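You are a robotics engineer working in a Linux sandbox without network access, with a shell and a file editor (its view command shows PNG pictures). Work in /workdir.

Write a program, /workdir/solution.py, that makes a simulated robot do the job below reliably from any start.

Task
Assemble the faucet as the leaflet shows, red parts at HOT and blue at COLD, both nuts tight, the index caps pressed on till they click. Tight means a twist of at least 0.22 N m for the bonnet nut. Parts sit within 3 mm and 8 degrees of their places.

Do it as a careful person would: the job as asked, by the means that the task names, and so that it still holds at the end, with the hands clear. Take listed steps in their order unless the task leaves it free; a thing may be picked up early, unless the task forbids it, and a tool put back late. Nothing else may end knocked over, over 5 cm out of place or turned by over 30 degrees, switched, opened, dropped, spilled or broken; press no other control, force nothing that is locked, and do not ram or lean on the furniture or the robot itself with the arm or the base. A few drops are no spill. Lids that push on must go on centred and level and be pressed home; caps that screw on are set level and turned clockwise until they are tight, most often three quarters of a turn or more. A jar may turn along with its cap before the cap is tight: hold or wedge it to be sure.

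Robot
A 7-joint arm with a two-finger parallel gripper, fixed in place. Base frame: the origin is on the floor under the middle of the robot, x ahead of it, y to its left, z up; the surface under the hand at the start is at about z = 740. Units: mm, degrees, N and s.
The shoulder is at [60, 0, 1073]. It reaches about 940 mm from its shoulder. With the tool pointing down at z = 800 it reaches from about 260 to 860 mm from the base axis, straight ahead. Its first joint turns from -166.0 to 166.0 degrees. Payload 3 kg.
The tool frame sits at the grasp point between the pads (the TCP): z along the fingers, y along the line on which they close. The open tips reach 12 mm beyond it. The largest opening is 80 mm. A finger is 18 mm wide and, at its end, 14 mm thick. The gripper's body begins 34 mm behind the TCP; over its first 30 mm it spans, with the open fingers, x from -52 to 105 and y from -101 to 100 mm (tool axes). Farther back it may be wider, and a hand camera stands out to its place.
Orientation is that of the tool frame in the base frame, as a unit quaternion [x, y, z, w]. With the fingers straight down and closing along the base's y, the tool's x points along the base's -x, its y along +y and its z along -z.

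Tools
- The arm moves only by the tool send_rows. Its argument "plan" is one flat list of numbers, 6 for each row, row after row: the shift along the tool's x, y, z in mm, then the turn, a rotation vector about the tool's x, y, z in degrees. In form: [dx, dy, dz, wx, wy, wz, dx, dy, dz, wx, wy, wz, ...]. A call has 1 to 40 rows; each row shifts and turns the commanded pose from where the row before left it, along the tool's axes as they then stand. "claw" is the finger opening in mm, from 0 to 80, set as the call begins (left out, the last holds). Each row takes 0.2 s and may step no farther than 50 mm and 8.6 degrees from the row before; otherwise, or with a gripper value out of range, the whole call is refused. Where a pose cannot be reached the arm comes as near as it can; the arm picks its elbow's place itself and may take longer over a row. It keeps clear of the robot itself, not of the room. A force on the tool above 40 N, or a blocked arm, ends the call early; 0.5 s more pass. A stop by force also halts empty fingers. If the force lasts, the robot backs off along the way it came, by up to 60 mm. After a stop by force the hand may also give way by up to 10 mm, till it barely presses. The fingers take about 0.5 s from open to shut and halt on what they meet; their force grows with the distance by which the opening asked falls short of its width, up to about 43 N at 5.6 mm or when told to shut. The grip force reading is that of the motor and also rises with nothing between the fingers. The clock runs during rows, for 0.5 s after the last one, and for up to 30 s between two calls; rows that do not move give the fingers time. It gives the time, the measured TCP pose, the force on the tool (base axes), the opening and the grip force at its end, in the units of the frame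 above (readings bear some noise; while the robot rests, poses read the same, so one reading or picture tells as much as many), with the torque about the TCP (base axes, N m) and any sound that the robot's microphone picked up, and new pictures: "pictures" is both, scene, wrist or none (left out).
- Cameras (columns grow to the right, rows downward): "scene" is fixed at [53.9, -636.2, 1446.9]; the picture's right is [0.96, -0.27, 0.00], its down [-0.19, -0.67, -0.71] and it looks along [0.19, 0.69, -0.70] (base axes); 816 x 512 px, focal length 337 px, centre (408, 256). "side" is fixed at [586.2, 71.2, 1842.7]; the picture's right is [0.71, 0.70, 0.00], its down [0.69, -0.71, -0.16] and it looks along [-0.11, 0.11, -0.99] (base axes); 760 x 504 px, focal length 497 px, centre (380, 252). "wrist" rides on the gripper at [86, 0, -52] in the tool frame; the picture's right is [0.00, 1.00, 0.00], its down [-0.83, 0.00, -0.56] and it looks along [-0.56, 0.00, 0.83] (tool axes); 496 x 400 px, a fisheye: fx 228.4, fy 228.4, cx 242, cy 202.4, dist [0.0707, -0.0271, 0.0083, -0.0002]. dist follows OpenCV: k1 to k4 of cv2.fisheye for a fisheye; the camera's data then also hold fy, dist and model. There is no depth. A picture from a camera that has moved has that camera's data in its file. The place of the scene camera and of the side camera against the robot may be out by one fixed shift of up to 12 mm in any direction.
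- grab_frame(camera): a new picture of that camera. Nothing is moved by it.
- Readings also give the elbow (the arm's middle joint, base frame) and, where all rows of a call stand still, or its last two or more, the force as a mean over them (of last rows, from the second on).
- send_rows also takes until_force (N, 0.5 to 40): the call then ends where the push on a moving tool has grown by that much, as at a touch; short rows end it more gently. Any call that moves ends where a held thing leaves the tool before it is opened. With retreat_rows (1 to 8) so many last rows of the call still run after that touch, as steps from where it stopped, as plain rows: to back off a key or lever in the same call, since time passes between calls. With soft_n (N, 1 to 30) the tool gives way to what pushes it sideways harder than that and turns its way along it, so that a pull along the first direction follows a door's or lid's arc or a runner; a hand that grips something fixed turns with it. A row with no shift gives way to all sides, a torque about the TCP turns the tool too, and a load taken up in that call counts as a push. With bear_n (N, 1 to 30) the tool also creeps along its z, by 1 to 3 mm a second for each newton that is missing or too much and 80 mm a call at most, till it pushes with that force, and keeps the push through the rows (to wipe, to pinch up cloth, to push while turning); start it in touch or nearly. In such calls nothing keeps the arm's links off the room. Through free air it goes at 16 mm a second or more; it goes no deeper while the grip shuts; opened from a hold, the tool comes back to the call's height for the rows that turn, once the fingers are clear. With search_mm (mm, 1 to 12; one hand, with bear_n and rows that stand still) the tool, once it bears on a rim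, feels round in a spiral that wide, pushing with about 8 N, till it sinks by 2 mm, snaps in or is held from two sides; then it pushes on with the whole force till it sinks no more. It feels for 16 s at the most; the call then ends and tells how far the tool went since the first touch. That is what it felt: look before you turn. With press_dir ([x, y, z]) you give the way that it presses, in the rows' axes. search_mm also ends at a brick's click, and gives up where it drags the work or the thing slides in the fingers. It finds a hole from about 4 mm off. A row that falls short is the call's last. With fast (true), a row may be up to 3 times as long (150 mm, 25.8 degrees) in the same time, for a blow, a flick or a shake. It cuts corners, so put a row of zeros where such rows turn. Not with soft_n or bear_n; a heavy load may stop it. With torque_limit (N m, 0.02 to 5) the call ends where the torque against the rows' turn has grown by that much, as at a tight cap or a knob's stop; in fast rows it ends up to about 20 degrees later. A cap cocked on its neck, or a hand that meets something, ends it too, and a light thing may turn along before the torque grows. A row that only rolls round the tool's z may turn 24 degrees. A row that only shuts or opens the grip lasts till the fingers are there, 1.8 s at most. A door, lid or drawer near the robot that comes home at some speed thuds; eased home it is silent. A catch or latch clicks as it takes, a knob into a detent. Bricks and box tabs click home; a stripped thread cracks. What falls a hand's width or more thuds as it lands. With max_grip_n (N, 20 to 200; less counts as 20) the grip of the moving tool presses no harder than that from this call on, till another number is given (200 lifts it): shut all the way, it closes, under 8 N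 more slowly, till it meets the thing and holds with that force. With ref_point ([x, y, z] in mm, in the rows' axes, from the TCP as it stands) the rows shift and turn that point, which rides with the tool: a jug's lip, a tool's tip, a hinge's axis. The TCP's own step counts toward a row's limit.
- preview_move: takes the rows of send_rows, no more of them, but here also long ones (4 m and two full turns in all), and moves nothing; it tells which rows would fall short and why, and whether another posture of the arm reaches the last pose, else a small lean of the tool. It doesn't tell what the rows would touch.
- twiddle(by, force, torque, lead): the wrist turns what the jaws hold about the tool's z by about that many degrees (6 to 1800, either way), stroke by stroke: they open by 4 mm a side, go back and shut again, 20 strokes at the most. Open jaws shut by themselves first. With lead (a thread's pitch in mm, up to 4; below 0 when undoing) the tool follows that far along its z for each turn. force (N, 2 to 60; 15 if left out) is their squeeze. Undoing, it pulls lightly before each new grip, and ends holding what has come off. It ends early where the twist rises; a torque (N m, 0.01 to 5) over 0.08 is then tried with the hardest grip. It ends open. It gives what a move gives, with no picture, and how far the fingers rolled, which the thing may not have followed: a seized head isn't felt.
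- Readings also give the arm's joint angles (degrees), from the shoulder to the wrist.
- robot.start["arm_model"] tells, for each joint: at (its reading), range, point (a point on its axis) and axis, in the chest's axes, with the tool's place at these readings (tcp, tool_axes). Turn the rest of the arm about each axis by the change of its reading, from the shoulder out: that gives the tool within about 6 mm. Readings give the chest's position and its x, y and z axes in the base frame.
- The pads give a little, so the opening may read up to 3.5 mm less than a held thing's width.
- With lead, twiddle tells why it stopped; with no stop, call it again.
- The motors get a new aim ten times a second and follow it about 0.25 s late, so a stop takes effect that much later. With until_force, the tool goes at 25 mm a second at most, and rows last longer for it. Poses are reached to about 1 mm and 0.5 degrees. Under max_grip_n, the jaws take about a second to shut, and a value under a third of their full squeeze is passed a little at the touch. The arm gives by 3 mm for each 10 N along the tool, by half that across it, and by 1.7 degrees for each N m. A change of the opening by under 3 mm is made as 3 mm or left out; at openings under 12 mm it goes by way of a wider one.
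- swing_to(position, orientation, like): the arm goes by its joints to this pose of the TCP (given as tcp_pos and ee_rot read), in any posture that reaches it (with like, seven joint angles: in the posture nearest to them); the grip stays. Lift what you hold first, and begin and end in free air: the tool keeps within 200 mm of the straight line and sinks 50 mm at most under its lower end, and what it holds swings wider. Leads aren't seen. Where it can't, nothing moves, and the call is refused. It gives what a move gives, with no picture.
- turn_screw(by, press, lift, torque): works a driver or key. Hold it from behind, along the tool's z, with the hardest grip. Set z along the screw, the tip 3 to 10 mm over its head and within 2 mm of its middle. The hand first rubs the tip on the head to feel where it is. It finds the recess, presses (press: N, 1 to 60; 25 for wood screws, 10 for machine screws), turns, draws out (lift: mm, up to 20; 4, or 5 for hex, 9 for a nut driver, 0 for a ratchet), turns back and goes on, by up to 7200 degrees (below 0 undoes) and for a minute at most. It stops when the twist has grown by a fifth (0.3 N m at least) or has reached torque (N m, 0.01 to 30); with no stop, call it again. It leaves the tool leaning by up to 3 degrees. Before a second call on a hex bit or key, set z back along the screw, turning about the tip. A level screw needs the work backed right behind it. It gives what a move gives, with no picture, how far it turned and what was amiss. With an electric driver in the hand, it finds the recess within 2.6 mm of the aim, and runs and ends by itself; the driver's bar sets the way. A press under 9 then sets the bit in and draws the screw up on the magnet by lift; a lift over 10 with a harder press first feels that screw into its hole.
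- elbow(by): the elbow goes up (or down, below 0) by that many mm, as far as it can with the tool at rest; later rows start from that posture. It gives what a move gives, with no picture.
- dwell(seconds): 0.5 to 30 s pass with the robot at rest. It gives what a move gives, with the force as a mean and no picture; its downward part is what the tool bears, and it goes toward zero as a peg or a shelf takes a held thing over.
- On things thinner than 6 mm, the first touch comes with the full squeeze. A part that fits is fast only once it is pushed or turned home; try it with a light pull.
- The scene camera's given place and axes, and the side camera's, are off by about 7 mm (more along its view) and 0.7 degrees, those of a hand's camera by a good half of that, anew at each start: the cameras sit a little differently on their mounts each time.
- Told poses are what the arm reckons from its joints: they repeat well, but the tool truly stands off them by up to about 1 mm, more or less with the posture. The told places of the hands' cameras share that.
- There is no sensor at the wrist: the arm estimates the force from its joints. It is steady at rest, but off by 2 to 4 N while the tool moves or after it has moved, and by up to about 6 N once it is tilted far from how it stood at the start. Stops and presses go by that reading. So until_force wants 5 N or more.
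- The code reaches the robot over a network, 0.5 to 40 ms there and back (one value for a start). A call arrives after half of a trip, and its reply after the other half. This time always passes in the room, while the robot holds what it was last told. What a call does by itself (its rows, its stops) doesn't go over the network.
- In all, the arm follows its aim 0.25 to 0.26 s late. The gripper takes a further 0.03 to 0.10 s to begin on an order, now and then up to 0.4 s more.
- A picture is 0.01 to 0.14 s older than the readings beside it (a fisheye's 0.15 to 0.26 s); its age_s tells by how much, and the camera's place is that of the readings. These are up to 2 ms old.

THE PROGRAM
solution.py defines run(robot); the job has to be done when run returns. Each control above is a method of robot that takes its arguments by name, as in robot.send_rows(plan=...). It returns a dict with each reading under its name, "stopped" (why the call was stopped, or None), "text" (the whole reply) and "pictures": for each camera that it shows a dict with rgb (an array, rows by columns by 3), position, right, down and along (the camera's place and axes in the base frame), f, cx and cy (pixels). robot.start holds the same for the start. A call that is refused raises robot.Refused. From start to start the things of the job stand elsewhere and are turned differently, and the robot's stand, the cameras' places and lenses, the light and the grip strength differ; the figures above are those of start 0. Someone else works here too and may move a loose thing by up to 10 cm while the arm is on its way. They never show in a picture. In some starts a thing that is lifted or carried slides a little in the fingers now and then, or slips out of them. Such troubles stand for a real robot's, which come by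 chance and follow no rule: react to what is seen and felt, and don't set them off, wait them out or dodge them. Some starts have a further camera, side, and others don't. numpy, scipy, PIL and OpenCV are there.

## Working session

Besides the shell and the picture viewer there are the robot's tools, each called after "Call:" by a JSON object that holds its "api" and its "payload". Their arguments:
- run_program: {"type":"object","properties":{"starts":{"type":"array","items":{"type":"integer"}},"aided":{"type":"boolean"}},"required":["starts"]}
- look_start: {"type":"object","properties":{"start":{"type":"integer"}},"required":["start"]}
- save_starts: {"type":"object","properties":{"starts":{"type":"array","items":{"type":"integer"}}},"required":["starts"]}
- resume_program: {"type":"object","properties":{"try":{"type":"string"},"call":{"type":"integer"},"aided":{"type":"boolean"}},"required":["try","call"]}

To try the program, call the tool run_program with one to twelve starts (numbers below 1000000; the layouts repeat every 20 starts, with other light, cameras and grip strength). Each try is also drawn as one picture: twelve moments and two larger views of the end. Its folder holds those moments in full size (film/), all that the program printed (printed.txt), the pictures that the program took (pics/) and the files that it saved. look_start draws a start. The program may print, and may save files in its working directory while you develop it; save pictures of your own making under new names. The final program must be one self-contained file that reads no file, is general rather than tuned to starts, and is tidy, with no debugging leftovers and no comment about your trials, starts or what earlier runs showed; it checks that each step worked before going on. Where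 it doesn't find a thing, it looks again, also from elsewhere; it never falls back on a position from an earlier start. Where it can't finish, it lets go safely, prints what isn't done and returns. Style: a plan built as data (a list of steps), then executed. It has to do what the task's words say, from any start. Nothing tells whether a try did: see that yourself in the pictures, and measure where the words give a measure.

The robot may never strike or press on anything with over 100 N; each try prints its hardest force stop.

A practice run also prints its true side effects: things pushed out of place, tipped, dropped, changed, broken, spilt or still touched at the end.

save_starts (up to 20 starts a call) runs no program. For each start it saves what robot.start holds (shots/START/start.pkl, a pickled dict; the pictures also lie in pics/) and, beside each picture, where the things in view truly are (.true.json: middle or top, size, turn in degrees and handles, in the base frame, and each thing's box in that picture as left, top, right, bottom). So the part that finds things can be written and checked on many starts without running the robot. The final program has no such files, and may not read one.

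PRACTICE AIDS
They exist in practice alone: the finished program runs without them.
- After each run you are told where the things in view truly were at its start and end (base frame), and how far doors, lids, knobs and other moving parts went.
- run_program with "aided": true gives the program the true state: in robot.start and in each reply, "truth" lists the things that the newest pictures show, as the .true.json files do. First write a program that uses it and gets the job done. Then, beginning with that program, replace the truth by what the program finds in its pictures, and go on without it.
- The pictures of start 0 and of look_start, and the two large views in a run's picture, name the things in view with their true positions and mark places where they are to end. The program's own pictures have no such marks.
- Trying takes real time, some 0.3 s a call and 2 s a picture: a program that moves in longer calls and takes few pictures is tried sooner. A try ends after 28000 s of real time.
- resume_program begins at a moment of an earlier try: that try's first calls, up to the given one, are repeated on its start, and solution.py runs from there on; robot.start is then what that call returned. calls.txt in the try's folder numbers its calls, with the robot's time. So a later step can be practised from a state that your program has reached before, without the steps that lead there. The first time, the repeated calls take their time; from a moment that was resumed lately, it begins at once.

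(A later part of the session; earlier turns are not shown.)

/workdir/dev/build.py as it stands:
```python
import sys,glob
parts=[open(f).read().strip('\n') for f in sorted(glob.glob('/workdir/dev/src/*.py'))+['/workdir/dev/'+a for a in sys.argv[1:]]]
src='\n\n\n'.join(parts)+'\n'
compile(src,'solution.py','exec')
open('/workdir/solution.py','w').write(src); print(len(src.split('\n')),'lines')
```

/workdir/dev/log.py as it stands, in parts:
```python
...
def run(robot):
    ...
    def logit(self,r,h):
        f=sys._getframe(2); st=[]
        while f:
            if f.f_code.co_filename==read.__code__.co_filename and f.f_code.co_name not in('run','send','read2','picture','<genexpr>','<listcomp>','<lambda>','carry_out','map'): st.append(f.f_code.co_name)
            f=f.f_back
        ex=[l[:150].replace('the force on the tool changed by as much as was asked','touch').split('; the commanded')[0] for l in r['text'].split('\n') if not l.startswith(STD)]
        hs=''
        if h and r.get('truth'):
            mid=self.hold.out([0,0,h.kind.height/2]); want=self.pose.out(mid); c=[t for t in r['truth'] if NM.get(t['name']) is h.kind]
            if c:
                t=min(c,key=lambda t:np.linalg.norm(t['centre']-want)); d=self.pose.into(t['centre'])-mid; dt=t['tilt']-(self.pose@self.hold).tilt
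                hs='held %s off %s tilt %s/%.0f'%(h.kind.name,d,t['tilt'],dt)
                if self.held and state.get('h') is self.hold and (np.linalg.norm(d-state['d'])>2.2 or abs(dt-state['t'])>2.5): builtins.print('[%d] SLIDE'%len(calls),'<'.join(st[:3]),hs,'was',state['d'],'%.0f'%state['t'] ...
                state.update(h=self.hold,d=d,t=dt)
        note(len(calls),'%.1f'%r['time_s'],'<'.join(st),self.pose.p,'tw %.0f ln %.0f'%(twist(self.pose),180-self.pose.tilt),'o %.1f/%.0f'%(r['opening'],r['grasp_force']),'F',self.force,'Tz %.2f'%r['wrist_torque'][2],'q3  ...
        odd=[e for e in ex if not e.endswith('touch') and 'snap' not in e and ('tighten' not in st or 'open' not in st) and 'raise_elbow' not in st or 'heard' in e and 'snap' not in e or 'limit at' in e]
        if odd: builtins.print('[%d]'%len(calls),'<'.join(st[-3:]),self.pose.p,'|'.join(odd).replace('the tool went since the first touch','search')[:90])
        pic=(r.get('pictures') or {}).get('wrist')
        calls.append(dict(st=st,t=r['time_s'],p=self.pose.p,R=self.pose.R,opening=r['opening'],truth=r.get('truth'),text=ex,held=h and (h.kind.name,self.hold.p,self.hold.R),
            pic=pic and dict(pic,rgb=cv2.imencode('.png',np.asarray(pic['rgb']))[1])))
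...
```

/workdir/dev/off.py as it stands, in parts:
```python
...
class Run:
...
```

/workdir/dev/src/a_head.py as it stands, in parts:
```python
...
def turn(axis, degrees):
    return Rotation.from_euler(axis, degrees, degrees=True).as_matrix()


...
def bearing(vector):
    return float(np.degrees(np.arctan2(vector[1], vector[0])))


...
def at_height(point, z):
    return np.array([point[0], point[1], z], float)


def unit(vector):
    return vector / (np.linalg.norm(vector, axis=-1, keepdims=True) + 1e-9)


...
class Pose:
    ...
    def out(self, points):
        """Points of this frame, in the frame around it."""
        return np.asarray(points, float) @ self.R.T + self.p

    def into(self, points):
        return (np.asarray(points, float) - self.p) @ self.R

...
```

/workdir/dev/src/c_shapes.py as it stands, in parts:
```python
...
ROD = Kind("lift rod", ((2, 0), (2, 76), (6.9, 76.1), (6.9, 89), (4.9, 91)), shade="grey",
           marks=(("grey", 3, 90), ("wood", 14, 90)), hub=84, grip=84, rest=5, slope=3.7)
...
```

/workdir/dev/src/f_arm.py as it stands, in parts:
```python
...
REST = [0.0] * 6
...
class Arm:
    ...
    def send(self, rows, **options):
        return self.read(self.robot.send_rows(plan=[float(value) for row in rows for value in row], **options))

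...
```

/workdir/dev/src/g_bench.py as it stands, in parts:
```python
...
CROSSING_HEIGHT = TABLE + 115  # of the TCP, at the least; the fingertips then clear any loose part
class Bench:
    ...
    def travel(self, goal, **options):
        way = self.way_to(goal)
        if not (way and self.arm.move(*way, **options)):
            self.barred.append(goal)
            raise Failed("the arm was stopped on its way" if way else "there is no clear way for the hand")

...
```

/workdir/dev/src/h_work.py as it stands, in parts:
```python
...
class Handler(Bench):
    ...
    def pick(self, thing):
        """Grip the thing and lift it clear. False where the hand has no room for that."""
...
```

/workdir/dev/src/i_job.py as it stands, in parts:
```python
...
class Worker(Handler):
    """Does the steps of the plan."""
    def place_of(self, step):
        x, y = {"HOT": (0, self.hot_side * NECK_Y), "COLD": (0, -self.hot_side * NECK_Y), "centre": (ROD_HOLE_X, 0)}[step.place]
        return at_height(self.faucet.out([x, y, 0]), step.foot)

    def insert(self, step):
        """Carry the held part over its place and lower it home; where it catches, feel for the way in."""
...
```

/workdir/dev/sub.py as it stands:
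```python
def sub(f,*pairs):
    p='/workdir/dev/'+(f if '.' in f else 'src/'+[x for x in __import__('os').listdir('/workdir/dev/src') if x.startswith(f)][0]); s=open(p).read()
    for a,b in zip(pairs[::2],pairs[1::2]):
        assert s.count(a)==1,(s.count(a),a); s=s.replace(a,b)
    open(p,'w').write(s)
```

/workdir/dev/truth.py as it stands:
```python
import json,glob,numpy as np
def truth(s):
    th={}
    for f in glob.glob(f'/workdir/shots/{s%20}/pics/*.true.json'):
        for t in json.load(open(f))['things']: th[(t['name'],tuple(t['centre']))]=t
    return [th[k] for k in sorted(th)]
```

```bash
cd /workdir/dev; grep -h "lift<pick" ../runs/0{25,26,27,31,35,37}_*/log.txt | grep -v " ln 0 " | grep held | sed 's/ F \[[^]]*\] Tz [-0-9.]* q3 [-0-9]*//; s/move<lift<pick<fetch<fit//; s/  */ /g' | awk '{ $2=""; print }' | grep -v "tilt 0/-\?0 *$" | cut -c1-150; echo; for d in ../runs/0{25,27,31,35,37}_*; do n=$(grep -c "lift<pick.*held" $d/log.txt); s=$(grep -c "slipped out" $d/printed.txt); l=$(grep -c "slid in" $d/printed.txt); echo -n "${d##*start}:$n/$s/$l "; done
```

```text
65  [162.4 678.8 803.1] tw 120 ln 45 o 6.6/36 held red cartridge off [-0.6 -0.1 -0. ] tilt 90/0
67  [227.8 649. 802. ] tw 60 ln 45 o 6.7/41 held blue cartridge off [1.3 0. 1.2] tilt 90/0
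71  [ 87.1 645.4 802.9] tw 133 ln 45 o 7.0/35 held red cartridge off [0.5 1.2 0.5] tilt 90/0
123  [ 67.2 682.6 803.1] tw 80 ln 45 o 6.5/35 held blue cartridge off [ 1.5 -0.2 2.6] tilt 91/1
55  [539.8 -68.8 803.7] tw 78 ln 45 o 7.0/25 held red cartridge off [ 0.1 0.7 -0.6] tilt 90/0
228  [ 474. -286.5 815.6] tw 105 ln 15 o 4.5/25 held collar off [-1. 0.5 0.3] tilt 1/1
49  [233.4 554.9 802.7] tw 156 ln 45 o 6.4/43 held red cartridge off [ 0.7 -0.2 1.1] tilt 91/1
243  [452. 379.5 815.2] tw 66 ln 15 o 4.2/43 held collar off [ 0.1 0.1 -0.5] tilt 1/1
68  [432. 223.9 802.7] tw 92 ln 45 o 7.2/24 held blue cartridge off [0.4 0.2 1.3] tilt 90/0
292  [739.5 -62.5 806.1] tw 165 ln 45 o 50.0/23 held knob off [ 0.7 -0.1 0.8] tilt 180/0
345  [638. -32.9 815.4] tw 76 ln 35 o 51.2/23 held knob off [0.2 0.6 1.1] tilt 90/0
127  [744.7 449.4 807.5] tw 47 ln 15 o 35.4/31 held bonnet nut off [-1. 0.1 0.1] tilt 1/1
43  [889.5 309.6 833.7] tw 160 ln 45 o 6.7/32 held blue cartridge off [ 0.5 0.6 -0.3] tilt 1/1
220  [ 475.1 -285.7 815.5] tw 105 ln 15 o 4.1/36 held collar off [-0.8 0.3 0.3] tilt 1/1
67  [595.7 404.5 802.6] tw 129 ln 45 o 6.6/32 held blue cartridge off [1.4 0.2 0.9] tilt 90/0
39  [891.7 310.6 833.1] tw 160 ln 45 o 6.8/34 held blue cartridge off [-0.8 0.6 -2.1] tilt 1/1
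82  [ 701.5 -204.1 805.1] tw 178 ln 45 o 35.6/31 held bonnet nut off [ 0.5 -0.7 0.8] tilt 180/0
99  [ 504.9 -149.1 806.7] tw 69 ln 45 o 35.2/31 held bonnet nut off [0.1 0.1 0. ] tilt 90/0
154  [734.6 317.2 805.4] tw 85 ln 45 o 35.8/27 held bonnet nut off [-0. 0.1 0.5] tilt 180/0
171  [ 546.9 -268.9 806.7] tw 121 ln 45 o 36.0/27 held bonnet nut off [0.9 1.1 0.6] tilt 90/-0
152  [ 620.4 -220.6 805.3] tw 72 ln 45 o 35.8/33 held bonnet nut off [ 0.2 -0.3 0.3] tilt 180/0
172  [ 527.2 -168.1 806.9] tw 69 ln 45 o 0.0/25 held bonnet nut off [-63.3 5.3 11.9] tilt 180/90 stopped in row 3: the held thing left the tool
208  [ 599. -166.4 805.1] tw -53 ln 45 o 35.4/33 held bonnet nut off [ 0.3 -0.4 0.7] tilt 180/0
224  [ 541.6 -146. 804.4] tw 137 ln 45 o 35.2/33 held bonnet nut off [-0.3 0.8 0.4] tilt 180/0
240  [ 509.8 -152.7 806.9] tw 68 ln 45 o 0.0/25 held bonnet nut off [-17.1 6.3 57.6] tilt 0/-90 stopped in row 3: the held thing left the tool

83:14/0/0 84:12/0/0 87:13/1/0 91:12/0/0 92:11/0/0 93:4/0/0 95:11/0/0 96:11/1/0 97:15/2/0 99:11/0/0 120:19/2/2 121:12/0/0 122:13/0/0 123:14/0/0 124:12/0/0 125:11/0/0 126:14/0/0 127:12/0/0 128:11/0/0 129:11/0/0 130:12/0/0 131:12/0/0 132:12/0/0 133:2/1/0 134:12/1/0 135:13/2/0 136:12/0/0 137:14/1/0 138:19/3/2 139:11/0/0 140:3/0/0 141:12/0/0 142:13/0/0 143:14/0/0 144:11/0/1 145:11/0/0 146:14/0/0 147:12/0/0 148:13/2/0 149:11/0/0 150:12/0/0 151:12/0/0 152:15/1/0 153:12/0/0 154:11/0/0 155:11/0/0 156:12/0/0 157:14/1/0 158:16/1/0 159:12/1/0 160:12/0/0 163:16/1/1 164:12/0/0 172:9/4/0 
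```

```bash
cd /workdir/dev; cat chk.py; cat > t42.py <<'E'
from off import *
rows=[]
for d in sorted([x for a in sys.argv[1:] for x in glob.glob('/workdir/runs/'+a+'_*')]):
    r=Run(d); f=r.frame
    R=turn('z',round(bearing(f.R[:,0])/45)*45); q=f.p@R; q[:2]=np.round((q[:2]-40)/50)*50+40; F=Pose(R@q,R)
    last=None
    for c in r.calls:
        for t in c['truth'] or []:
            if t['name']=='lift rod': last=t
    if last and last['centre'][2]>805: rows.append((*F.into(last['centre'])[:2],last['centre'][2],last['tilt'],last['size'][2]))
a=np.array(rows); print(len(a),'mean',a.mean(0))
from scipy.optimize import least_squares
s=least_squares(lambda v:np.hypot(a[:,0]-v[0],a[:,1]-v[1])-v[2],[19,0,2]).x; print('circle',s)
print(np.sort(np.hypot(a[:,0]-s[0],a[:,1]-s[1])).round(1)); print(np.unique(a[:,3],return_counts=True))
print(a[:,:2].round(1).tolist())
E
python t42.py 025 027 031 035 037
```

```text
from off import *
Z={'cartridge':819,'nut':805,'collar':800,'knob':832,'cap':852,'rod':810.5}
for n in sorted(glob.glob('/workdir/runs/'+sys.argv[1]+'*')):
    r=Run(n); last={}
    for c in r.calls[-25:]:
        for t in c['truth'] or []:
            if t['name'] in NAMES:
                y=r.frame.into(t['centre']); last[t['name'],int(np.sign(round(y[1]/30)))]=(y,t)
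    bad=[(k,y.round(1),t['tilt']) for k,(y,t) in last.items() if t['tilt']>2 or abs(y[2]+765-Z[k[0].split()[-1]])>1.1 or np.hypot(y[0]-19.3*(k[1]==0),y[1]-51*k[1])>2.2]
    print(n[-12:],len(last),bad)
48 mean [ 19.41   0.36 810.15   2.23  91.  ]
circle [19.24  0.7   1.66]
[0.7 0.7 0.7 0.7 0.7 0.7 0.8 1.  1.2 1.2 1.2 1.3 1.4 1.4 1.4 1.5 1.5 1.5 1.5 1.6 1.6 1.7 1.7 1.7 1.7 1.7 1.7 1.7 1.7 1.7 1.7 1.8 1.8 1.8 1.8 1.9 2.1 2.1 2.1 2.1 2.2 2.3 2.4 2.4 2.4 2.6 3.  3.1]
(array([0., 1., 2., 3., 4., 5.]), array([17,  2,  1, 11, 15,  2]))
[[20.0, 2.0], [20.0, 2.0], [17.6, 1.6], [18.0, 0.0], [21.1, -0.2], [18.0, 2.0], [20.2, -2.1], [17.6, 0.9], [20.0, 1.0], [19.0, 0.0], [19.7, 1.2], [19.0, -1.0], [19.0, -1.0], [19.5, 1.9], [17.1, -0.5], [20.4, 1.6], [20.9, 0.5], [21.6, -0.2], [18.0, 0.0], [19.0, -1.0], [19.7, -1.6], [20.4, 1.4], [21.0, 1.0], [18.0, -1.0], [19.5, 0.0], [19.0, 0.0], [19.0, -0.5], [19.0, -1.0], [20.4, 0.5], [21.0, 1.0], [18.1, 1.9], [21.3, -0.5], [19.7, 2.3], [18.1, 1.9], [20.9, 1.9], [20.0, 2.0], [18.0, -1.0], [19.0, -0.9], [17.8, -2.0], [18.3, -0.7], [21.0, 2.0], [19.0, 3.0], [20.9, 0.0], [19.0, 0.0], [19.0, -0.5], [19.0, -1.0], [19.0, 0.0], [20.0, 0.0]]
```

View /workdir/start0/pics/000_side.png

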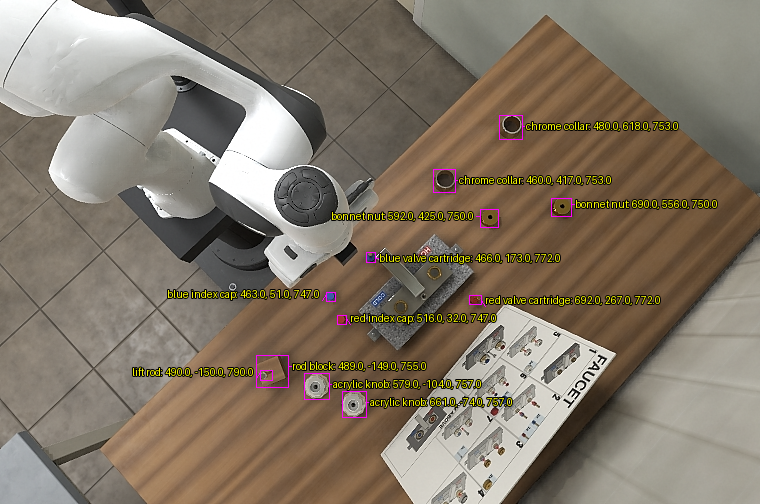

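```bash
cd /workdir/dev; python - <<'E'
from sub import sub
sub('i','ATTEMPTS = 5','ATTEMPTS = 12')
E
cat > inject2.py <<'E'
_run0 = run
def run(robot):
    """dev only: drops parts on purpose in mid-carry, to exercise the recovery"""
    rng=np.random.default_rng(int(abs(np.asarray(robot.start['pictures']['wrist']['rgb']).sum())%100000))
    done=set(); insert=Worker.insert
    def insert2(self,step):
        arm=self.arm
        if step in done or rng.random()>P_DROP.get(step.kind.name.split()[-1],.4): done.add(step); return insert(self,step)
        done.add(step); kind=step.kind
        goal=self.place_of(step); d=at_height(goal-arm.aim.p,0); L=np.linalg.norm(d)
        back=min(rng.uniform(25,200),L*.9); z=max(step.mouth+16+kind.grip,CROSSING_HEIGHT)
        axes=arm.aim.R@turn('z',rng.uniform(-20,20))@turn('y',rng.uniform(-12,12))@turn('x',rng.uniform(-8,8))
        pose=Pose(at_height(goal-unit(d)*back,z+(25 if kind is ROD else 0)),axes)
        try: self.travel(pose)
        except Failed:
            if not arm.held: raise
        held,arm.held=arm.held,None
        arm.send([REST]*4,claw=80); arm.send([REST]*4,claw=0)
        t=robot.grab_frame(camera='scene').get('truth') or []
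        near=sorted([x for x in t if kind.name.split()[-1] in x['name'] and kind.name.split()[0] in x['name'] and not any(np.linalg.norm(x['centre']-f.pose.out([0,0,f.kind.height/2]))<8 for f in self.fitted+self.loose if f is not held)],key=lambda x:np.linalg.norm((x['centre']-arm.pose.p)[:2]))[:1]
        print('INJECT',kind.name,[(round(x['tilt']),(self.faucet.into(x['centre'])+[0,0,25]).round().tolist()) for x in near])
        arm.held=held; arm.send([REST])
    Worker.insert=insert2
    _run0(robot)
P_DROP={'rod':.6,'cartridge':.3}
E
python - <<'E'
from sub import sub
sub('log.py',"""        if odd: builtins.print(""","""        if odd and 'feel_down' not in st and 'left the tool' not in ''.join(odd): builtins.print(""",
"""if self.held and state.get('h') is self.hold and (np.linalg.norm(d-state['d'])>2.2 or abs(dt-state['t'])>2.5)""","""if self.held and state.get('h') is self.hold and (np.linalg.norm(d-state['d'])>3.5 or abs(dt-state['t'])>6.5)""")
E
python build.py inject2.py log.py
```

```text
1455 lines
```

Call:
{"api": "run_program", "payload": {"starts": [180,181,182,185,186,187,188,189,191,195], "aided": true}}

```text
start 180: the program ran to its end; ended at 541 s after 329 calls; force stops 0; side effects: none; picture: runs/038_start180/film.png
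truly, at the start (base frame, mm): red valve cartridge middle [692.0, 267.0, 772.0], turned -142.0 degrees; chrome collar middle [480.0, 618.0, 753.0], turned -80.0 degrees; acrylic knob middle [661.0, -74.0, 757.0], turned -87.0 degrees; blue valve cartridge middle [466.0, 174.0, 772.0], turned -56.0 degrees; chrome collar middle [460.0, 418.0, 753.0], turned 21.0 degrees; acrylic knob middle [579.0, -104.0, 757.0], turned 176.0 degrees; lift rod middle [490.0, -150.0, 790.0], turned -113.0 degrees; bonnet nut middle [690.0, 557.0, 750.0], turned -34.0 degrees; red index cap middle [516.0, 32.0, 747.0], turned 158.0 degrees; bonnet nut middle [592.0, 425.0, 750.0], turned -142.0 degrees; blue index cap middle [463.0, 51.0, 747.0], turned 157.0 degrees
truly, at the end (base frame, mm): red valve cartridge middle [590.0, 241.0, 819.0], turned 41.0 degrees; chrome collar middle [480.0, 618.0, 753.0], turned -80.0 degrees; acrylic knob middle [661.0, -74.0, 757.0], turned -87.0 degrees; blue valve cartridge middle [590.0, 139.0, 819.0], turned -15.0 degrees; chrome collar middle [555.0, 305.0, 778.0], turned -121.0 degrees; acrylic knob middle [579.0, -104.0, 757.0], turned 176.0 degrees; lift rod middle [490.0, -150.0, 790.0], turned -113.0 degrees; bonnet nut middle [590.0, 139.0, 805.0], turned -65.0 degrees; red index cap middle [516.0, 32.0, 747.0], turned 158.0 degrees; bonnet nut middle [590.0, 241.0, 805.0], turned -179.0 degrees; blue index cap middle [463.0, 51.0, 747.0], turned 157.0 degrees
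t [549.6 298.2 897.4] heard: thud
[290] INJECT collar [(180, [-36.0, 115.0, 38.0])]
[292] fit the collar at HOT: the collar slipped out of the fingers
[305] find<fetch<fit [499.9 456.9 880.2] out of reach, approached as far as the arm can: row 5 (row 5: joint 1 at its end (1 is at 
[305] fit the collar at HOT: the arm was stopped on its way
[307] find<fetch<fit [499.7 456.8 880.3] out of reach, approached as far as the arm can: row 1 (row 1: joint 1 at its end (1 is at 
[307] fit the collar at HOT: the arm was stopped on its way
[309] find<fetch<fit [499.6 456.2 880.5] out of reach, approached as far as the arm can: row 1 (row 1: joint 1 at its end (1 is at 
[309] fit the collar at HOT: the arm was stopped on its way
[311] find<fetch<fit [498.6 457.1 880.2] out of reach, approached as far as the arm can: row 1 (row 1: joint 1 at its end (1 is at 
[311] fit the collar at HOT: the arm was stopped on its way
[313] find<fetch<fit [498.7 457.  880.3] out of reach, approached as far as the arm can: row 1 (row 1: joint 1 at its end (1 is at 
[313] fit the collar at HOT: the arm was stopped on its way
[315] find<fetch<fit [498.7 457.  880.3] out of reach, approached as far as the arm can: row 1 (row 1: joint 1 at its end (1 is at 
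[315] fit the collar at HOT: the arm was stopped on its way
[317] find<fetch<fit [498.7 457.  880.3] out of reach, approached as far as the arm can: row 1 (row 1: joint 1 at its end (1 is at 
[317] fit the collar at HOT: the arm was stopped on its way
[319] find<fetch<fit [499.8 457.2 880.4] out of reach, approached as far as the arm can: row 1 (row 1: joint 1 at its end (1 is at 
[319] fit the collar at HOT: the arm was stopped on its way
[321] find<fetch<fit [499.8 457.3 880.7] out of reach, approached as far as the arm can: row 1 (row 1: joint 1 at its end (1 is at 
[321] fit the collar at HOT: the arm was stopped on its way
[323] find<fetch<fit [500.3 457.  880.6] out of reach, approached as far as the arm can: row 1 (row 1: joint 1 at its end (1 is at 
[323] fit the collar at HOT: the arm was stopped on its way
[325] find<fetch<fit [500.4 457.  880.6] out of reach, approached as far as the arm can: row 1 (row 1: joint 1 at its end (1 is at 
[325] fit the collar at HOT: the arm was stopped on its way
[325] Not done: fit the collar at HOT; fit the collar at COLD; fit the knob at HOT; fit the knob at COLD; fit the red cap at HOT; press the red cap at HOT; fit the blue cap at COLD; press the blue cap at COLD; fit the lift rod at centre

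start 181: the program ran to its end; ended at 1117 s after 591 calls; force stops 2, the hardest at 40 N; side effects: none; picture: runs/038_start181/film.png
truly, at the start (base frame, mm): red valve cartridge middle [662.0, 214.0, 772.0], turned 154.0 degrees; chrome collar middle [675.0, 131.0, 753.0], turned -161.0 degrees; acrylic knob middle [586.0, -391.0, 757.0], turned -171.0 degrees; blue valve cartridge middle [657.0, 254.0, 772.0], turned 70.0 degrees; chrome collar middle [463.0, 288.0, 753.0], turned 22.0 degrees; acrylic knob middle [649.0, -554.0, 757.0], turned -87.0 degrees; lift rod middle [487.0, -437.0, 790.0], turned -117.0 degrees; bonnet nut middle [567.0, 201.0, 750.0], turned -161.0 degrees; red index cap middle [463.0, -243.0, 747.0], turned -110.0 degrees; bonnet nut middle [406.0, 55.0, 750.0], turned 32.0 degrees; blue index cap middle [383.0, -375.0, 747.0], turned 45.0 degrees; rod block middle [485.0, -436.0, 755.0], turned -117.0 degrees
truly, at the end (base frame, mm): red valve cartridge middle [590.0, -58.0, 819.0], turned -134.0 degrees; chrome collar middle [675.0, 131.0, 753.0], turned -161.0 degrees; acrylic knob middle [586.0, -391.0, 757.0], turned -171.0 degrees; blue valve cartridge middle [590.0, -161.0, 819.0], turned 36.0 degrees; chrome collar middle [463.0, 288.0, 753.0], turned 22.0 degrees; acrylic knob middle [649.0, -554.0, 757.0], turned -87.0 degrees; lift rod middle [487.0, -437.0, 790.0], turned -117.0 degrees; bonnet nut middle [589.0, -54.0, 839.0], turned -148.0 degrees; red index cap middle [463.0, -243.0, 747.0], turned -110.0 degrees; bonnet nut middle [590.0, -59.0, 805.0], turned 4.0 degrees; blue index cap middle [383.0, -375.0, 747.0], turned 45.0 degrees; leaflet middle [771.0, -189.0, 873.0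], turned -103.0 degrees; rod block middle [485.0, -436.0, 755.0], turned -117.0 degrees
[31] INJECT red cartridge [(90, [24.0, 302.0, 10.0])]
[33] fit the red cartridge at HOT: the red cartridge slipped out of the fingers
[64] fit the red cartridge at HOT: the red cartridge is no longer where it was
[79] pick<fetch<fit [402.  145.2 800.8] out of reach, approached as far as the arm can: row 12 (row 12: joint 5 at its end (1 is a
[79] fit the red cartridge at HOT: the arm was stopped on its way
[81] find<fetch<fit [399.6 162.9 859.8] out of reach, approached as far as the arm can: row 6 (row 6: the arm would meet the robot
[81] fit the red cartridge at HOT: the arm was stopped on its way
[160] open<tighten [591.1 -58.9 818.5] stopped in row 1: the force on the tool passed its limit at 40 N (the readings are from af
[209] INJECT bonnet nut [(57, [-2.0, 55.0, 99.0])]
[211] fit the bonnet nut at COLD: the bonnet nut slipped out of the fingers
[245] fit the bonnet nut at COLD: no bonnet nut is to be seen
[281] fit the bonnet nut at COLD: no bonnet nut is to be seen
[313] fit the bonnet nut at COLD: no bonnet nut is to be seen
[345] fit the bonnet nut at COLD: no bonnet nut is to be seen
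[378] fit the bonnet nut at COLD: no bonnet nut is to be seen
[426] fit the bonnet nut at COLD: the fingers did not close on the bonnet nut
[449] fit the bonnet nut at COLD: the fingers did not close on the bonnet nut
[501] fit the bonnet nut at COLD: there is no room to grip the bonnet nut
[520] fit the bonnet nut at COLD: the fingers did not close on the bonnet nut
[572] pick<fetch<fit [ 584.6 -164.5  807. ] stopped in row 1: the force on the tool passed its limit at 40 N (the readings are from af
[573] fit the bonnet nut at COLD: the fingers did not close on the bonnet nut
[588] fit the bonnet nut at COLD: the fingers did not close on the bonnet nut
[588] Not done: fit the bonnet nut at COLD; tighten the bonnet nut at COLD; fit the collar at HOT; fit the collar at COLD; fit the knob at HOT; fit the knob at COLD; fit the red cap at HOT; press the red cap at HOT; fit the blue cap at COLD; press the blue cap at COLD; fit the lift rod at centre

start 182: the program ran to its end; ended at 1500 s after 807 calls; force stops 0; side effects: fc skirt hot on the floor; picture: runs/038_start182/film.png
truly, at the start (base frame, mm): red valve cartridge middle [162.0, 696.0, 772.0], turned 138.0 degrees; chrome collar middle [254.0, 515.0, 753.0], turned -17.0 degrees; acrylic knob middle [478.0, 547.0, 757.0], turned -10.0 degrees; blue valve cartridge middle [1.0, 624.0, 772.0], turned 133.0 degrees; chrome collar middle [266.0, 339.0, 753.0], turned 169.0 degrees; acrylic knob middle [550.0, 429.0, 757.0], turned 85.0 degrees; lift rod middle [520.0, 127.0, 790.0], turned -29.0 degrees; bonnet nut middle [300.0, 787.0, 750.0], turned -69.0 degrees; red index cap middle [493.0, 329.0, 747.0], turned 57.0 degrees; bonnet nut middle [413.0, 638.0, 750.0], turned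 112.0 degrees; blue index cap middle [307.0, 392.0, 747.0], turned -85.0 degrees
truly, at the end (base frame, mm): red valve cartridge middle [353.0, 553.0, 819.0], turned -17.0 degrees; chrome collar middle [-30.0, 332.0, 23.0], turned 171.0 degrees; acrylic knob middle [478.0, 547.0, 757.0], turned -10.0 degrees; blue valve cartridge middle [425.0, 480.0, 819.0], turned 93.0 degrees; chrome collar middle [353.0, 551.0, 800.0], turned 179.0 degrees; acrylic knob middle [550.0, 429.0, 757.0], turned 85.0 degrees; lift rod middle [520.0, 127.0, 790.0], turned -29.0 degrees; bonnet nut middle [425.0, 480.0, 805.0], turned -109.0 degrees; red index cap middle [493.0, 329.0, 747.0], turned 57.0 degrees; bonnet nut middle [353.0, 552.0, 805.0], turned -168.0 degrees; blue index cap middle [307.0, 392.0, 747.0], turned -85.0 degrees
[34] INJECT red cartridge [(90, [-73.0, 173.0, 10.0])]
[36] fit the red cartridge at HOT: the red cartridge slipped out of the fingers
[246] insert2<fit [263.6 519.7 896.8] heard: thud, thud, thud
[247] INJECT collar [(92, [-425.0, 164.0, -717.0])]
[249] fit the collar at HOT: the collar slipped out of the fingers
[291] find<fetch<fit [-126.5  557.3  886.3] out of reach, approached as far as the arm can: row 21 (row 21: the arm would meet the rob
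[291] fit the collar at COLD: the arm was stopped on its way
[309] fit the collar at COLD: the collar is no longer where it was
[333] fit the collar at COLD: the collar is no longer where it was
[344] fit the collar at COLD: the collar is no longer where it was
[352] fit the collar at COLD: the collar is no longer where it was
[482] fit the collar at COLD: no collar is to be seen
[526] fit the collar at COLD: the collar is no longer where it was
[660] fit the collar at COLD: no collar is to be seen
[770] fit the collar at COLD: no collar is to be seen
[788] fit the collar at COLD: the collar is no longer where it was
[796] fit the collar at COLD: the collar is no longer where it was
[804] fit the collar at COLD: the collar is no longer where it was
[804] Not done: fit the collar at COLD; fit the knob at HOT; fit the knob at COLD; fit the red cap at HOT; press the red cap at HOT; fit the blue cap at COLD; press the blue cap at COLD; fit the lift rod at centre

start 185: the program ran to its end; ended at 1086 s after 624 calls; force stops 0; side effects: none; picture: runs/038_start185/film.png
truly, at the start (base frame, mm): red valve cartridge middle [119.0, 687.0, 772.0], turned 78.0 degrees; chrome collar middle [-75.0, 642.0, 753.0], turned 14.0 degrees; acrylic knob middle [477.0, 312.0, 757.0], turned 55.0 degrees; blue valve cartridge middle [243.0, 421.0, 772.0], turned -146.0 degrees; chrome collar middle [347.0, 341.0, 753.0], turned -2.0 degrees; acrylic knob middle [627.0, 367.0, 757.0], turned 178.0 degrees; lift rod middle [531.0, 120.0, 790.0], turned -28.0 degrees; bonnet nut middle [99.0, 593.0, 750.0], turned 120.0 degrees; red index cap middle [521.0, 243.0, 747.0], turned -53.0 degrees; bonnet nut middle [234.0, 665.0, 750.0], turned 106.0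 degrees; blue index cap middle [325.0, 240.0, 747.0], turned -117.0 degrees
truly, at the end (base frame, mm): red valve cartridge middle [317.0, 517.0, 819.0], turned 59.0 degrees; chrome collar middle [390.0, 444.0, 800.0], turned -36.0 degrees; acrylic knob middle [317.0, 518.0, 832.0], turned -146.0 degrees; chrome collar middle [318.0, 516.0, 800.0], turned 40.0 degrees; acrylic knob middle [389.0, 446.0, 832.0], turned -162.0 degrees; lift rod middle [368.0, 494.0, 810.0], turned -59.0 degrees; bonnet nut middle [317.0, 517.0, 805.0], turned 83.0 degrees; red index cap middle [318.0, 517.0, 853.0], turned -18.0 degrees; bonnet nut middle [390.0, 445.0, 805.0], turned -19.0 degrees; blue index cap middle [389.0, 445.0, 852.0], turned -81.0 degrees; leaflet middle [473.0, 699.0, 873.0], turned -46.0 degrees
[43] INJECT blue cartridge [(90, [-106.0, 88.0, 10.0])]
[45] fit the blue cartridge at COLD: the blue cartridge slipped out of the fingers
[93] insert2<fit [272.9 597.4 890.3] heard: thud
[94] INJECT bonnet nut [(90, [-6.0, 376.0, 18.0])]
[96] fit the bonnet nut at HOT: the bonnet nut slipped out of the fingers
[109] fit the bonnet nut at HOT: the bonnet nut is no longer where it was
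[209] INJECT bonnet nut [(180, [114.0, -27.0, 10.0])]
[211] fit the bonnet nut at COLD: the bonnet nut slipped out of the fingers
[374] INJECT knob [(0, [105.0, 87.0, 17.0])]
[376] fit the knob at HOT: the knob slipped out of the fingers
[424] insert2<fit [395.4 412.5 885.8] heard: thud, thud
[425] INJECT red cap [(90, [-92.0, -294.0, 10.0])]
[427] fit the red cap at HOT: the red cap slipped out of the fingers
[484] insert2<fit [353.  327.3 885.4] heard: thud
[485] INJECT blue cap [(180, [-156.0, -75.0, 7.0])]
[487] fit the blue cap at COLD: the blue cap slipped out of the fingers
[522] fit the blue cap at COLD: the blue cap slid in the fingers and was put back
[577] INJECT lift rod [(67, [-25.0, -141.0, 19.0])]
[579] fit the lift rod at centre: the lift rod slipped out of the fingers

start 186: the program ran to its end; ended at 502 s after 245 calls; force stops 0; side effects: none; picture: runs/038_start186/film.png
truly, at the start (base frame, mm): red valve cartridge middle [207.0, 546.0, 772.0], turned 147.0 degrees; chrome collar middle [176.0, 667.0, 753.0], turned -122.0 degrees; acrylic knob middle [488.0, 244.0, 757.0], turned -23.0 degrees; blue valve cartridge middle [-23.0, 810.0, 772.0], turned -157.0 degrees; chrome collar middle [301.0, 414.0, 753.0], turned 75.0 degrees; acrylic knob middle [238.0, 491.0, 757.0], turned -171.0 degrees; lift rod middle [510.0, 339.0, 790.0], turned -75.0 degrees; bonnet nut middle [139.0, 812.0, 750.0], turned -153.0 degrees; red index cap middle [446.0, 286.0, 747.0], turned -53.0 degrees; bonnet nut middle [218.0, 800.0, 750.0], turned 128.0 degrees; blue index cap middle [443.0, 413.0, 747.0], turned -129.0 degrees
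truly, at the end (base frame, mm): red valve cartridge middle [318.0, 659.0, 819.0], turned 137.0 degrees; chrome collar middle [176.0, 667.0, 753.0], turned -122.0 degrees; acrylic knob middle [488.0, 244.0, 757.0], turned -23.0 degrees; blue valve cartridge middle [390.0, 587.0, 819.0], turned 173.0 degrees; chrome collar middle [301.0, 414.0, 753.0], turned 75.0 degrees; acrylic knob middle [238.0, 491.0, 757.0], turned -171.0 degrees; lift rod middle [510.0, 339.0, 790.0], turned -75.0 degrees; bonnet nut middle [351.0, 642.0, 803.0], turned -63.0 degrees; red index cap middle [446.0, 286.0, 747.0], turned -53.0 degrees; bonnet nut middle [317.0, 658.0, 805.0], turned 57.0 degrees; blue index cap middle [443.0, 413.0, 747.0], turned -129.0 degrees; rod block middle [508.0, 339.0, 755.0], turned -75.0 degrees; leaflet middle [493.0, 766.0, 873.0], turned -47.0 degrees
[163] INJECT bonnet nut [(22, [12.0, 17.0, 63.0])]
[165] fit the bonnet nut at COLD: the bonnet nut slipped out of the fingers
[188] fit the bonnet nut at COLD: the hand met something on its way in to the bonnet nut
[197] fit the bonnet nut at COLD: the hand met something on its way in to the bonnet nut
[206] fit the bonnet nut at COLD: the hand met something on its way in to the bonnet nut
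[213] fit the bonnet nut at COLD: the hand met something on its way down to the bonnet nut
[220] fit the bonnet nut at COLD: the hand met something on its way down to the bonnet nut
[228] fit the bonnet nut at COLD: the hand met something on its way down to the bonnet nut
[235] fit the bonnet nut at COLD: the hand met something on its way down to the bonnet nut
[237] fit the bonnet nut at COLD: there is no room to grip the bonnet nut
[239] fit the bonnet nut at COLD: there is no room to grip the bonnet nut
[241] fit the bonnet nut at COLD: there is no room to grip the bonnet nut
[243] fit the bonnet nut at COLD: there is no room to grip the bonnet nut
[243] Not done: fit the bonnet nut at COLD; tighten the bonnet nut at COLD; fit the collar at HOT; fit the collar at COLD; fit the knob at HOT; fit the knob at COLD; fit the red cap at HOT; press the red cap at HOT; fit the blue cap at COLD; press the blue cap at COLD; fit the lift rod at centre

start 187: the program ran to its end; ended at 461 s after 239 calls; force stops 0; side effects: none; picture: runs/038_start187/film.png
truly, at the start (base frame, mm): red valve cartridge middle [542.0, 660.0, 772.0], turned -96.0 degrees; chrome collar middle [297.0, 434.0, 753.0], turned -173.0 degrees; acrylic knob middle [512.0, 175.0, 757.0], turned -11.0 degrees; blue valve cartridge middle [403.0, 333.0, 772.0], turned -17.0 degrees; chrome collar middle [427.0, 413.0, 753.0], turned 166.0 degrees; acrylic knob middle [664.0, 204.0, 757.0], turned -163.0 degrees; lift rod middle [714.0, -28.0, 790.0], turned -28.0 degrees; bonnet nut middle [420.0, 506.0, 750.0], turned -147.0 degrees; red index cap middle [695.0, 96.0, 747.0], turned 97.0 degrees; bonnet nut middle [520.0, 576.0, 750.0], turned -143.0 degrees; blue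 index cap middle [604.0, 104.0, 747.0], turned -4.0 degrees
truly, at the end (base frame, mm): red valve cartridge middle [530.0, 376.0, 819.0], turned -62.0 degrees; chrome collar middle [297.0, 434.0, 753.0], turned -173.0 degrees; acrylic knob middle [512.0, 175.0, 757.0], turned -11.0 degrees; blue valve cartridge middle [602.0, 304.0, 819.0], turned -36.0 degrees; chrome collar middle [427.0, 413.0, 753.0], turned 166.0 degrees; acrylic knob middle [664.0, 204.0, 757.0], turned -163.0 degrees; lift rod middle [714.0, -28.0, 790.0], turned -28.0 degrees; bonnet nut middle [530.0, 375.0, 805.0], turned -173.0 degrees; red index cap middle [695.0, 96.0, 747.0], turned 97.0 degrees; bonnet nut middle [619.0, 388.0, 758.0], turned 135.0 degrees; blue index cap middle [604.0, 104.0, 747.0], turned -4.0 degrees; leaflet middle [811.0, 376.0, 873.0], turned -41.0 degrees
[40] INJECT red cartridge [(0, [-14.0, 98.0, 57.0])]
[42] fit the red cartridge at HOT: the red cartridge slipped out of the fingers
[151] INJECT bonnet nut [(150, [64.0, -1.0, 34.0])]
[153] fit the bonnet nut at COLD: the bonnet nut slipped out of the fingers
[168] fit the bonnet nut at COLD: the hand met something on its way down to the bonnet nut
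[178] fit the bonnet nut at COLD: there is no room to grip the bonnet nut
[184] fit the bonnet nut at COLD: there is no room to grip the bonnet nut
[194] fit the bonnet nut at COLD: there is no room to grip the bonnet nut
[200] fit the bonnet nut at COLD: there is no room to grip the bonnet nut
[206] fit the bonnet nut at COLD: there is no room to grip the bonnet nut
[212] fit the bonnet nut at COLD: there is no room to grip the bonnet nut
[218] fit the bonnet nut at COLD: there is no room to grip the bonnet nut
[224] fit the bonnet nut at COLD: there is no room to grip the bonnet nut
[230] fit the bonnet nut at COLD: there is no room to grip the bonnet nut
[236] fit the bonnet nut at COLD: there is no room to grip the bonnet nut
[236] Not done: fit the bonnet nut at COLD; tighten the bonnet nut at COLD; fit the collar at HOT; fit the collar at COLD; fit the knob at HOT; fit the knob at COLD; fit the red cap at HOT; press the red cap at HOT; fit the blue cap at COLD; press the blue cap at COLD; fit the lift rod at centre

start 188: the program ran to its end; ended at 742 s after 413 calls; force stops 0; side effects: none; picture: runs/038_start188/film.png
truly, at the start (base frame, mm): red valve cartridge middle [52.0, 628.0, 772.0], turned 115.0 degrees; chrome collar middle [116.0, 465.0, 753.0], turned -132.0 degrees; acrylic knob middle [520.0, 401.0, 757.0], turned 52.0 degrees; blue valve cartridge middle [236.0, 656.0, 772.0], turned 151.0 degrees; chrome collar middle [196.0, 428.0, 753.0], turned 132.0 degrees; acrylic knob middle [561.0, 185.0, 757.0], turned -136.0 degrees; lift rod middle [469.0, 268.0, 790.0], turned -13.0 degrees; bonnet nut middle [155.0, 636.0, 750.0], turned 4.0 degrees; red index cap middle [425.0, 139.0, 747.0], turned 18.0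 degrees; bonnet nut middle [171.0, 555.0, 750.0], turned 28.0 degrees; blue index cap middle [348.0, 296.0, 747.0], turned 1.0 degrees; rod block middle [468.0, 267.0, 755.0], turned -13.0 degrees; leaflet middle [516.0, 694.0, 873.0], turned -41.0 degrees
truly, at the end (base frame, mm): red valve cartridge middle [318.0, 517.0, 819.0], turned 84.0 degrees; chrome collar middle [318.0, 518.0, 800.0], turned -152.0 degrees; acrylic knob middle [520.0, 401.0, 757.0], turned 52.0 degrees; blue valve cartridge middle [390.0, 445.0, 819.0], turned 131.0 degrees; chrome collar middle [277.0, 436.0, 763.0], turned -171.0 degrees; acrylic knob middle [561.0, 185.0, 757.0], turned -136.0 degrees; lift rod middle [469.0, 268.0, 790.0], turned -13.0 degrees; bonnet nut middle [390.0, 445.0, 805.0], turned -96.0 degrees; red index cap middle [425.0, 139.0, 747.0], turned 18.0 degrees; bonnet nut middle [317.0, 517.0, 805.0], turned -14.0 degrees; blue index cap middle [348.0, 296.0, 747.0], turned 1.0 degrees; rod block middle [468.0, 267.0, 755.0], turned -13.0 degrees
7.8 883. ] out of reach, approached as far as the arm can: row 1 (row 1: the arm would meet the robot
[376] fit the collar at COLD: the arm was stopped on its way
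[390] find<fetch<fit [321.9  89.4 881.6] out of reach, approached as far as the arm can: row 7 (row 7: the arm would meet the robot
[390] fit the collar at COLD: the arm was stopped on its way
[392] find<fetch<fit [319.9  94.2 883.2] out of reach, approached as far as the arm can: row 1 (row 1: the arm would meet the robot
[392] fit the collar at COLD: the arm was stopped on its way
[394] find<fetch<fit [319.5  95.2 883.4] out of reach, approached as far as the arm can: row 1 (row 1: the arm would meet the robot
[394] fit the collar at COLD: the arm was stopped on its way
[396] find<fetch<fit [319.6  95.2 883.4] out of reach, approached as far as the arm can: row 1 (row 1: the arm would meet the robot
[396] fit the collar at COLD: the arm was stopped on its way
[398] find<fetch<fit [319.6  95.2 883.4] out of reach, approached as far as the arm can: row 1 (row 1: the arm would meet the robot
[398] fit the collar at COLD: the arm was stopped on its way
[400] find<fetch<fit [319.6  95.2 883.4] out of reach, approached as far as the arm can: row 1 (row 1: the arm would meet the robot
[400] fit the collar at COLD: the arm was stopped on its way
[402] find<fetch<fit [319.6  95.2 883.4] out of reach, approached as far as the arm can: row 1 (row 1: the arm would meet the robot
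[402] fit the collar at COLD: the arm was stopped on its way
[404] find<fetch<fit [319.6  95.2 883.4] out of reach, approached as far as the arm can: row 1 (row 1: the arm would meet the robot
[404] fit the collar at COLD: the arm was stopped on its way
[406] find<fetch<fit [319.6  95.2 883.4] out of reach, approached as far as the arm can: row 1 (row 1: the arm would meet the robot
[406] fit the collar at COLD: the arm was stopped on its way
[408] find<fetch<fit [319.6  95.2 883.4] out of reach, approached as far as the arm can: row 1 (row 1: the arm would meet the robot
[408] fit the collar at COLD: the arm was stopped on its way
[410] find<fetch<fit [319.6  95.2 883.4] out of reach, approached as far as the arm can: row 1 (row 1: the arm would meet the robot
[410] fit the collar at COLD: the arm was stopped on its way
[410] Not done: fit the collar at COLD; fit the knob at HOT; fit the knob at COLD; fit the red cap at HOT; press the red cap at HOT; fit the blue cap at COLD; press the blue cap at COLD; fit the lift rod at centre

start 189: the program ran to its end; ended at 781 s after 405 calls; force stops 0; side effects: none; picture: runs/038_start189/film.png
truly, at the start (base frame, mm): red valve cartridge middle [321.0, 637.0, 772.0], turned -74.0 degrees; chrome collar middle [116.0, 572.0, 753.0], turned 128.0 degrees; acrylic knob middle [323.0, 286.0, 757.0], turned 24.0 degrees; blue valve cartridge middle [250.0, 659.0, 772.0], turned -99.0 degrees; chrome collar middle [146.0, 434.0, 753.0], turned -170.0 degrees; acrylic knob middle [494.0, 415.0, 757.0], turned -80.0 degrees; lift rod middle [627.0, 238.0, 790.0], turned -58.0 degrees; bonnet nut middle [203.0, 752.0, 750.0], turned -23.0 degrees; red index cap middle [507.0, 142.0, 747.0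], turned -49.0 degrees; bonnet nut middle [196.0, 629.0, 750.0], turned 127.0 degrees; blue index cap middle [474.0, 324.0, 747.0], turned -7.0 degrees
truly, at the end (base frame, mm): red valve cartridge middle [317.0, 517.0, 819.0], turned -74.0 degrees; chrome collar middle [389.0, 444.0, 800.0], turned 98.0 degrees; acrylic knob middle [390.0, 445.0, 832.0], turned 87.0 degrees; blue valve cartridge middle [390.0, 445.0, 819.0], turned -119.0 degrees; chrome collar middle [318.0, 516.0, 800.0], turned -180.0 degrees; acrylic knob middle [317.0, 517.0, 832.0], turned 101.0 degrees; lift rod middle [627.0, 238.0, 790.0], turned -58.0 degrees; bonnet nut middle [390.0, 445.0, 805.0], turned -74.0 degrees; red index cap middle [345.0, 409.0, 775.0], turned 61.0 degrees; bonnet nut middle [317.0, 517.0, 805.0], turned 96.0 degrees; blue index cap middle [474.0, 324.0, 747.0], turned -7.0 degrees; leaflet middle [530.0, 682.0, 873.0], turned -39.0 degrees; rod block middle [625.0, 238.0, 755.0], turned -58.0 degrees
[224] INJECT knob [(90, [159.0, -57.0, 25.0])]
[226] fit the knob at HOT: the knob slipped out of the fingers
[274] insert2<fit [344.3 336.5 889.1] heard: thud
[275] INJECT knob [(180, [-162.0, -27.0, 17.0])]
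[277] fit the knob at COLD: the knob slipped out of the fingers
[316] insert2<fit [361.4 429.1 884.8] heard: thud
[317] INJECT red cap [(90, [-57.0, -45.0, 35.0])]
[319] fit the red cap at HOT: the red cap slipped out of the fingers
[341] fit the red cap at HOT: there is no room to grip the red cap
[347] fit the red cap at HOT: there is no room to grip the red cap
[353] fit the red cap at HOT: there is no room to grip the red cap
[359] fit the red cap at HOT: there is no room to grip the red cap
[365] fit the red cap at HOT: there is no room to grip the red cap
[371] fit the red cap at HOT: there is no room to grip the red cap
[377] fit the red cap at HOT: there is no room to grip the red cap
[383] fit the red cap at HOT: there is no room to grip the red cap
[389] fit the red cap at HOT: there is no room to grip the red cap
[395] fit the red cap at HOT: there is no room to grip the red cap
[401] fit the red cap at HOT: there is no room to grip the red cap
[401] Not done: fit the red cap at HOT; press the red cap at HOT; fit the blue cap at COLD; press the blue cap at COLD; fit the lift rod at centre

start 191: the program ran to its end; ended at 975 s after 566 calls; force stops 0; side effects: none; picture: runs/038_start191/film.png
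truly, at the start (base frame, mm): red valve cartridge middle [436.0, 464.0, 772.0], turned 119.0 degrees; chrome collar middle [488.0, 209.0, 753.0], turned -137.0 degrees; acrylic knob middle [654.0, -89.0, 757.0], turned -19.0 degrees; blue valve cartridge middle [586.0, 398.0, 772.0], turned 177.0 degrees; chrome collar middle [515.0, 45.0, 753.0], turned -72.0 degrees; acrylic knob middle [726.0, 86.0, 757.0], turned -2.0 degrees; lift rod middle [518.0, -304.0, 790.0], turned -80.0 degrees; bonnet nut middle [713.0, 291.0, 750.0], turned 164.0 degrees; red index cap middle [455.0, -131.0, 747.0], turned 81.0 degrees; bonnet nut middle [623.0, 303.0, 750.0], turned 62.0 degrees; blue index cap middle [500.0, -59.0, 747.0], turned -128.0 degrees
truly, at the end (base frame, mm): chrome collar middle [640.0, 40.0, 800.0], turned -7.0 degrees; acrylic knob middle [641.0, 39.0, 832.0], turned 1.0 degrees; blue valve cartridge middle [640.0, 39.0, 819.0], turned 147.0 degrees; chrome collar middle [641.0, 140.0, 800.0], turned -62.0 degrees; acrylic knob middle [640.0, 141.0, 832.0], turned -91.0 degrees; lift rod middle [518.0, -304.0, 790.0], turned -80.0 degrees; bonnet nut middle [640.0, 141.0, 805.0], turned 135.0 degrees; red index cap middle [640.0, 141.0, 853.0], turned 104.0 degrees; bonnet nut middle [640.0, 39.0, 805.0], turned 23.0 degrees; blue index cap middle [600.0, 40.0, 772.0], turned -38.0 degrees; rod block middle [516.0, -304.0, 755.0], turned -80.0 degrees
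[220] INJECT collar [(180, [-122.0, 92.0, 13.0])]
[222] fit the collar at COLD: the collar slipped out of the fingers
[313] insert2<fit [552.   11.8 885.6] heard: thud
[314] INJECT red cap [(0, [-131.0, -271.0, 7.0])]
[316] fit the red cap at HOT: the red cap slipped out of the fingers
[359] insert2<fit [529.9 -38.2 885.7] heard: thud
[360] INJECT blue cap [(0, [-40.0, -49.0, 32.0])]
[362] fit the blue cap at COLD: the blue cap slipped out of the fingers
[382] fit the blue cap at COLD: no blue cap is to be seen
[400] fit the blue cap at COLD: no blue cap is to be seen
[418] fit the blue cap at COLD: no blue cap is to be seen
[436] fit the blue cap at COLD: no blue cap is to be seen
[454] fit the blue cap at COLD: no blue cap is to be seen
[472] fit the blue cap at COLD: no blue cap is to be seen
[490] fit the blue cap at COLD: no blue cap is to be seen
[508] fit the blue cap at COLD: no blue cap is to be seen
[526] fit the blue cap at COLD: no blue cap is to be seen
[544] fit the blue cap at COLD: no blue cap is to be seen
[562] fit the blue cap at COLD: no blue cap is to be seen
[562] Not done: fit the blue cap at COLD; press the blue cap at COLD; fit the lift rod at centre

start 195: the program ran to its end; ended at 1395 s after 673 calls; force stops 0; side effects: none; picture: runs/038_start195/film.png
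truly, at the start (base frame, mm): red valve cartridge middle [478.0, 258.0, 772.0], turned -128.0 degrees; chrome collar middle [615.0, 363.0, 753.0], turned 162.0 degrees; acrylic knob middle [517.0, 50.0, 757.0], turned -75.0 degrees; blue valve cartridge middle [721.0, 135.0, 772.0], turned -16.0 degrees; chrome collar middle [455.0, 493.0, 753.0], turned -90.0 degrees; acrylic knob middle [625.0, -288.0, 757.0], turned 32.0 degrees; lift rod middle [625.0, -111.0, 790.0], turned -55.0 degrees; bonnet nut middle [499.0, 343.0, 750.0], turned -1.0 degrees; red index cap middle [503.0, -180.0, 747.0], turned -18.0 degrees; bonnet nut middle [538.0, 241.0, 750.0], turned 81.0 degrees; blue index cap middle [428.0, 134.0, 747.0], turned 113.0 degrees
truly, at the end (base frame, mm): red valve cartridge middle [640.0, 191.0, 819.0], turned -148.0 degrees; chrome collar middle [639.0, 192.0, 800.0], turned 103.0 degrees; acrylic knob middle [196.0, 14.0, 71.0], turned 78.0 degrees; blue valve cartridge middle [640.0, 88.0, 819.0], turned 24.0 degrees; chrome collar middle [640.0, 90.0, 800.0], turned -129.0 degrees; acrylic knob middle [640.0, 192.0, 832.0], turned 83.0 degrees; lift rod middle [625.0, -111.0, 790.0], turned -55.0 degrees; bonnet nut middle [640.0, 89.0, 805.0], turned -51.0 degrees; red index cap middle [503.0, -180.0, 747.0], turned -18.0 degrees; bonnet nut middle [640.0, 191.0, 805.0], turned 170.0 degrees; blue index cap middle [428.0, 134.0, 747.0], turned 113.0 degrees
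[43] INJECT blue cartridge [(90, [117.0, 11.0, 10.0])]
[45] fit the blue cartridge at COLD: the blue cartridge slipped out of the fingers
[240] fit the collar at HOT: the collar is no longer where it was
[259] insert2<fit [594.3 334.6 897. ] heard: thud
[260] INJECT collar [(0, [-77.0, 220.0, 13.0])]
[262] fit the collar at HOT: the collar slipped out of the fingers
[306] insert2<fit [565.6 106.  889.2] heard: thud
[307] INJECT knob [(90, [-444.0, -126.0, -669.0])]
[309] fit the knob at HOT: the knob slipped out of the fingers
[384] fit the knob at COLD: no knob is to be seen
[434] fit the knob at COLD: no knob is to be seen
[482] fit the knob at COLD: no knob is to be seen
[530] fit the knob at COLD: no knob is to be seen
[578] fit the knob at COLD: no knob is to be seen
[620] fit the knob at COLD: no knob is to be seen
[659] find<fetch<fit [519.2 451.4 875.6] out of reach, approached as far as the arm can: row 13 (row 13: joint 1 at its end (1 is a
[659] fit the knob at COLD: the arm was stopped on its way
[661] find<fetch<fit [536.5 445.5 933.5] out of reach, approached as far as the arm can: row 6 (row 6: joint 1 at its end (1 is at 
[661] fit the knob at COLD: the arm was stopped on its way
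[663] find<fetch<fit [541.8 443.9 951.1] out of reach, approached as far as the arm can: row 2 (row 2: joint 1 at its end (1 is at 
[663] fit the knob at COLD: the arm was stopped on its way
[665] find<fetch<fit [545.  442.9 961.9] out of reach, approached as far as the arm can: row 2 (row 2: joint 1 at its end (1 is at 
[665] fit the knob at COLD: the arm was stopped on its way
[667] find<fetch<fit [548.9 441.1 971.9] out of reach, approached as far as the arm can: row 2 (row 2: joint 1 at its end (1 is at 
[667] fit the knob at COLD: the arm was stopped on its way
[669] find<fetch<fit [550.2 440.1 978.8] out of reach, approached as far as the arm can: row 1 (row 1: joint 1 at its end (1 is at 
[669] fit the knob at COLD: the arm was stopped on its way
[669] Not done: fit the knob at COLD; fit the red cap at HOT; press the red cap at HOT; fit the blue cap at COLD; press the blue cap at COLD; fit the lift rod at centre
```

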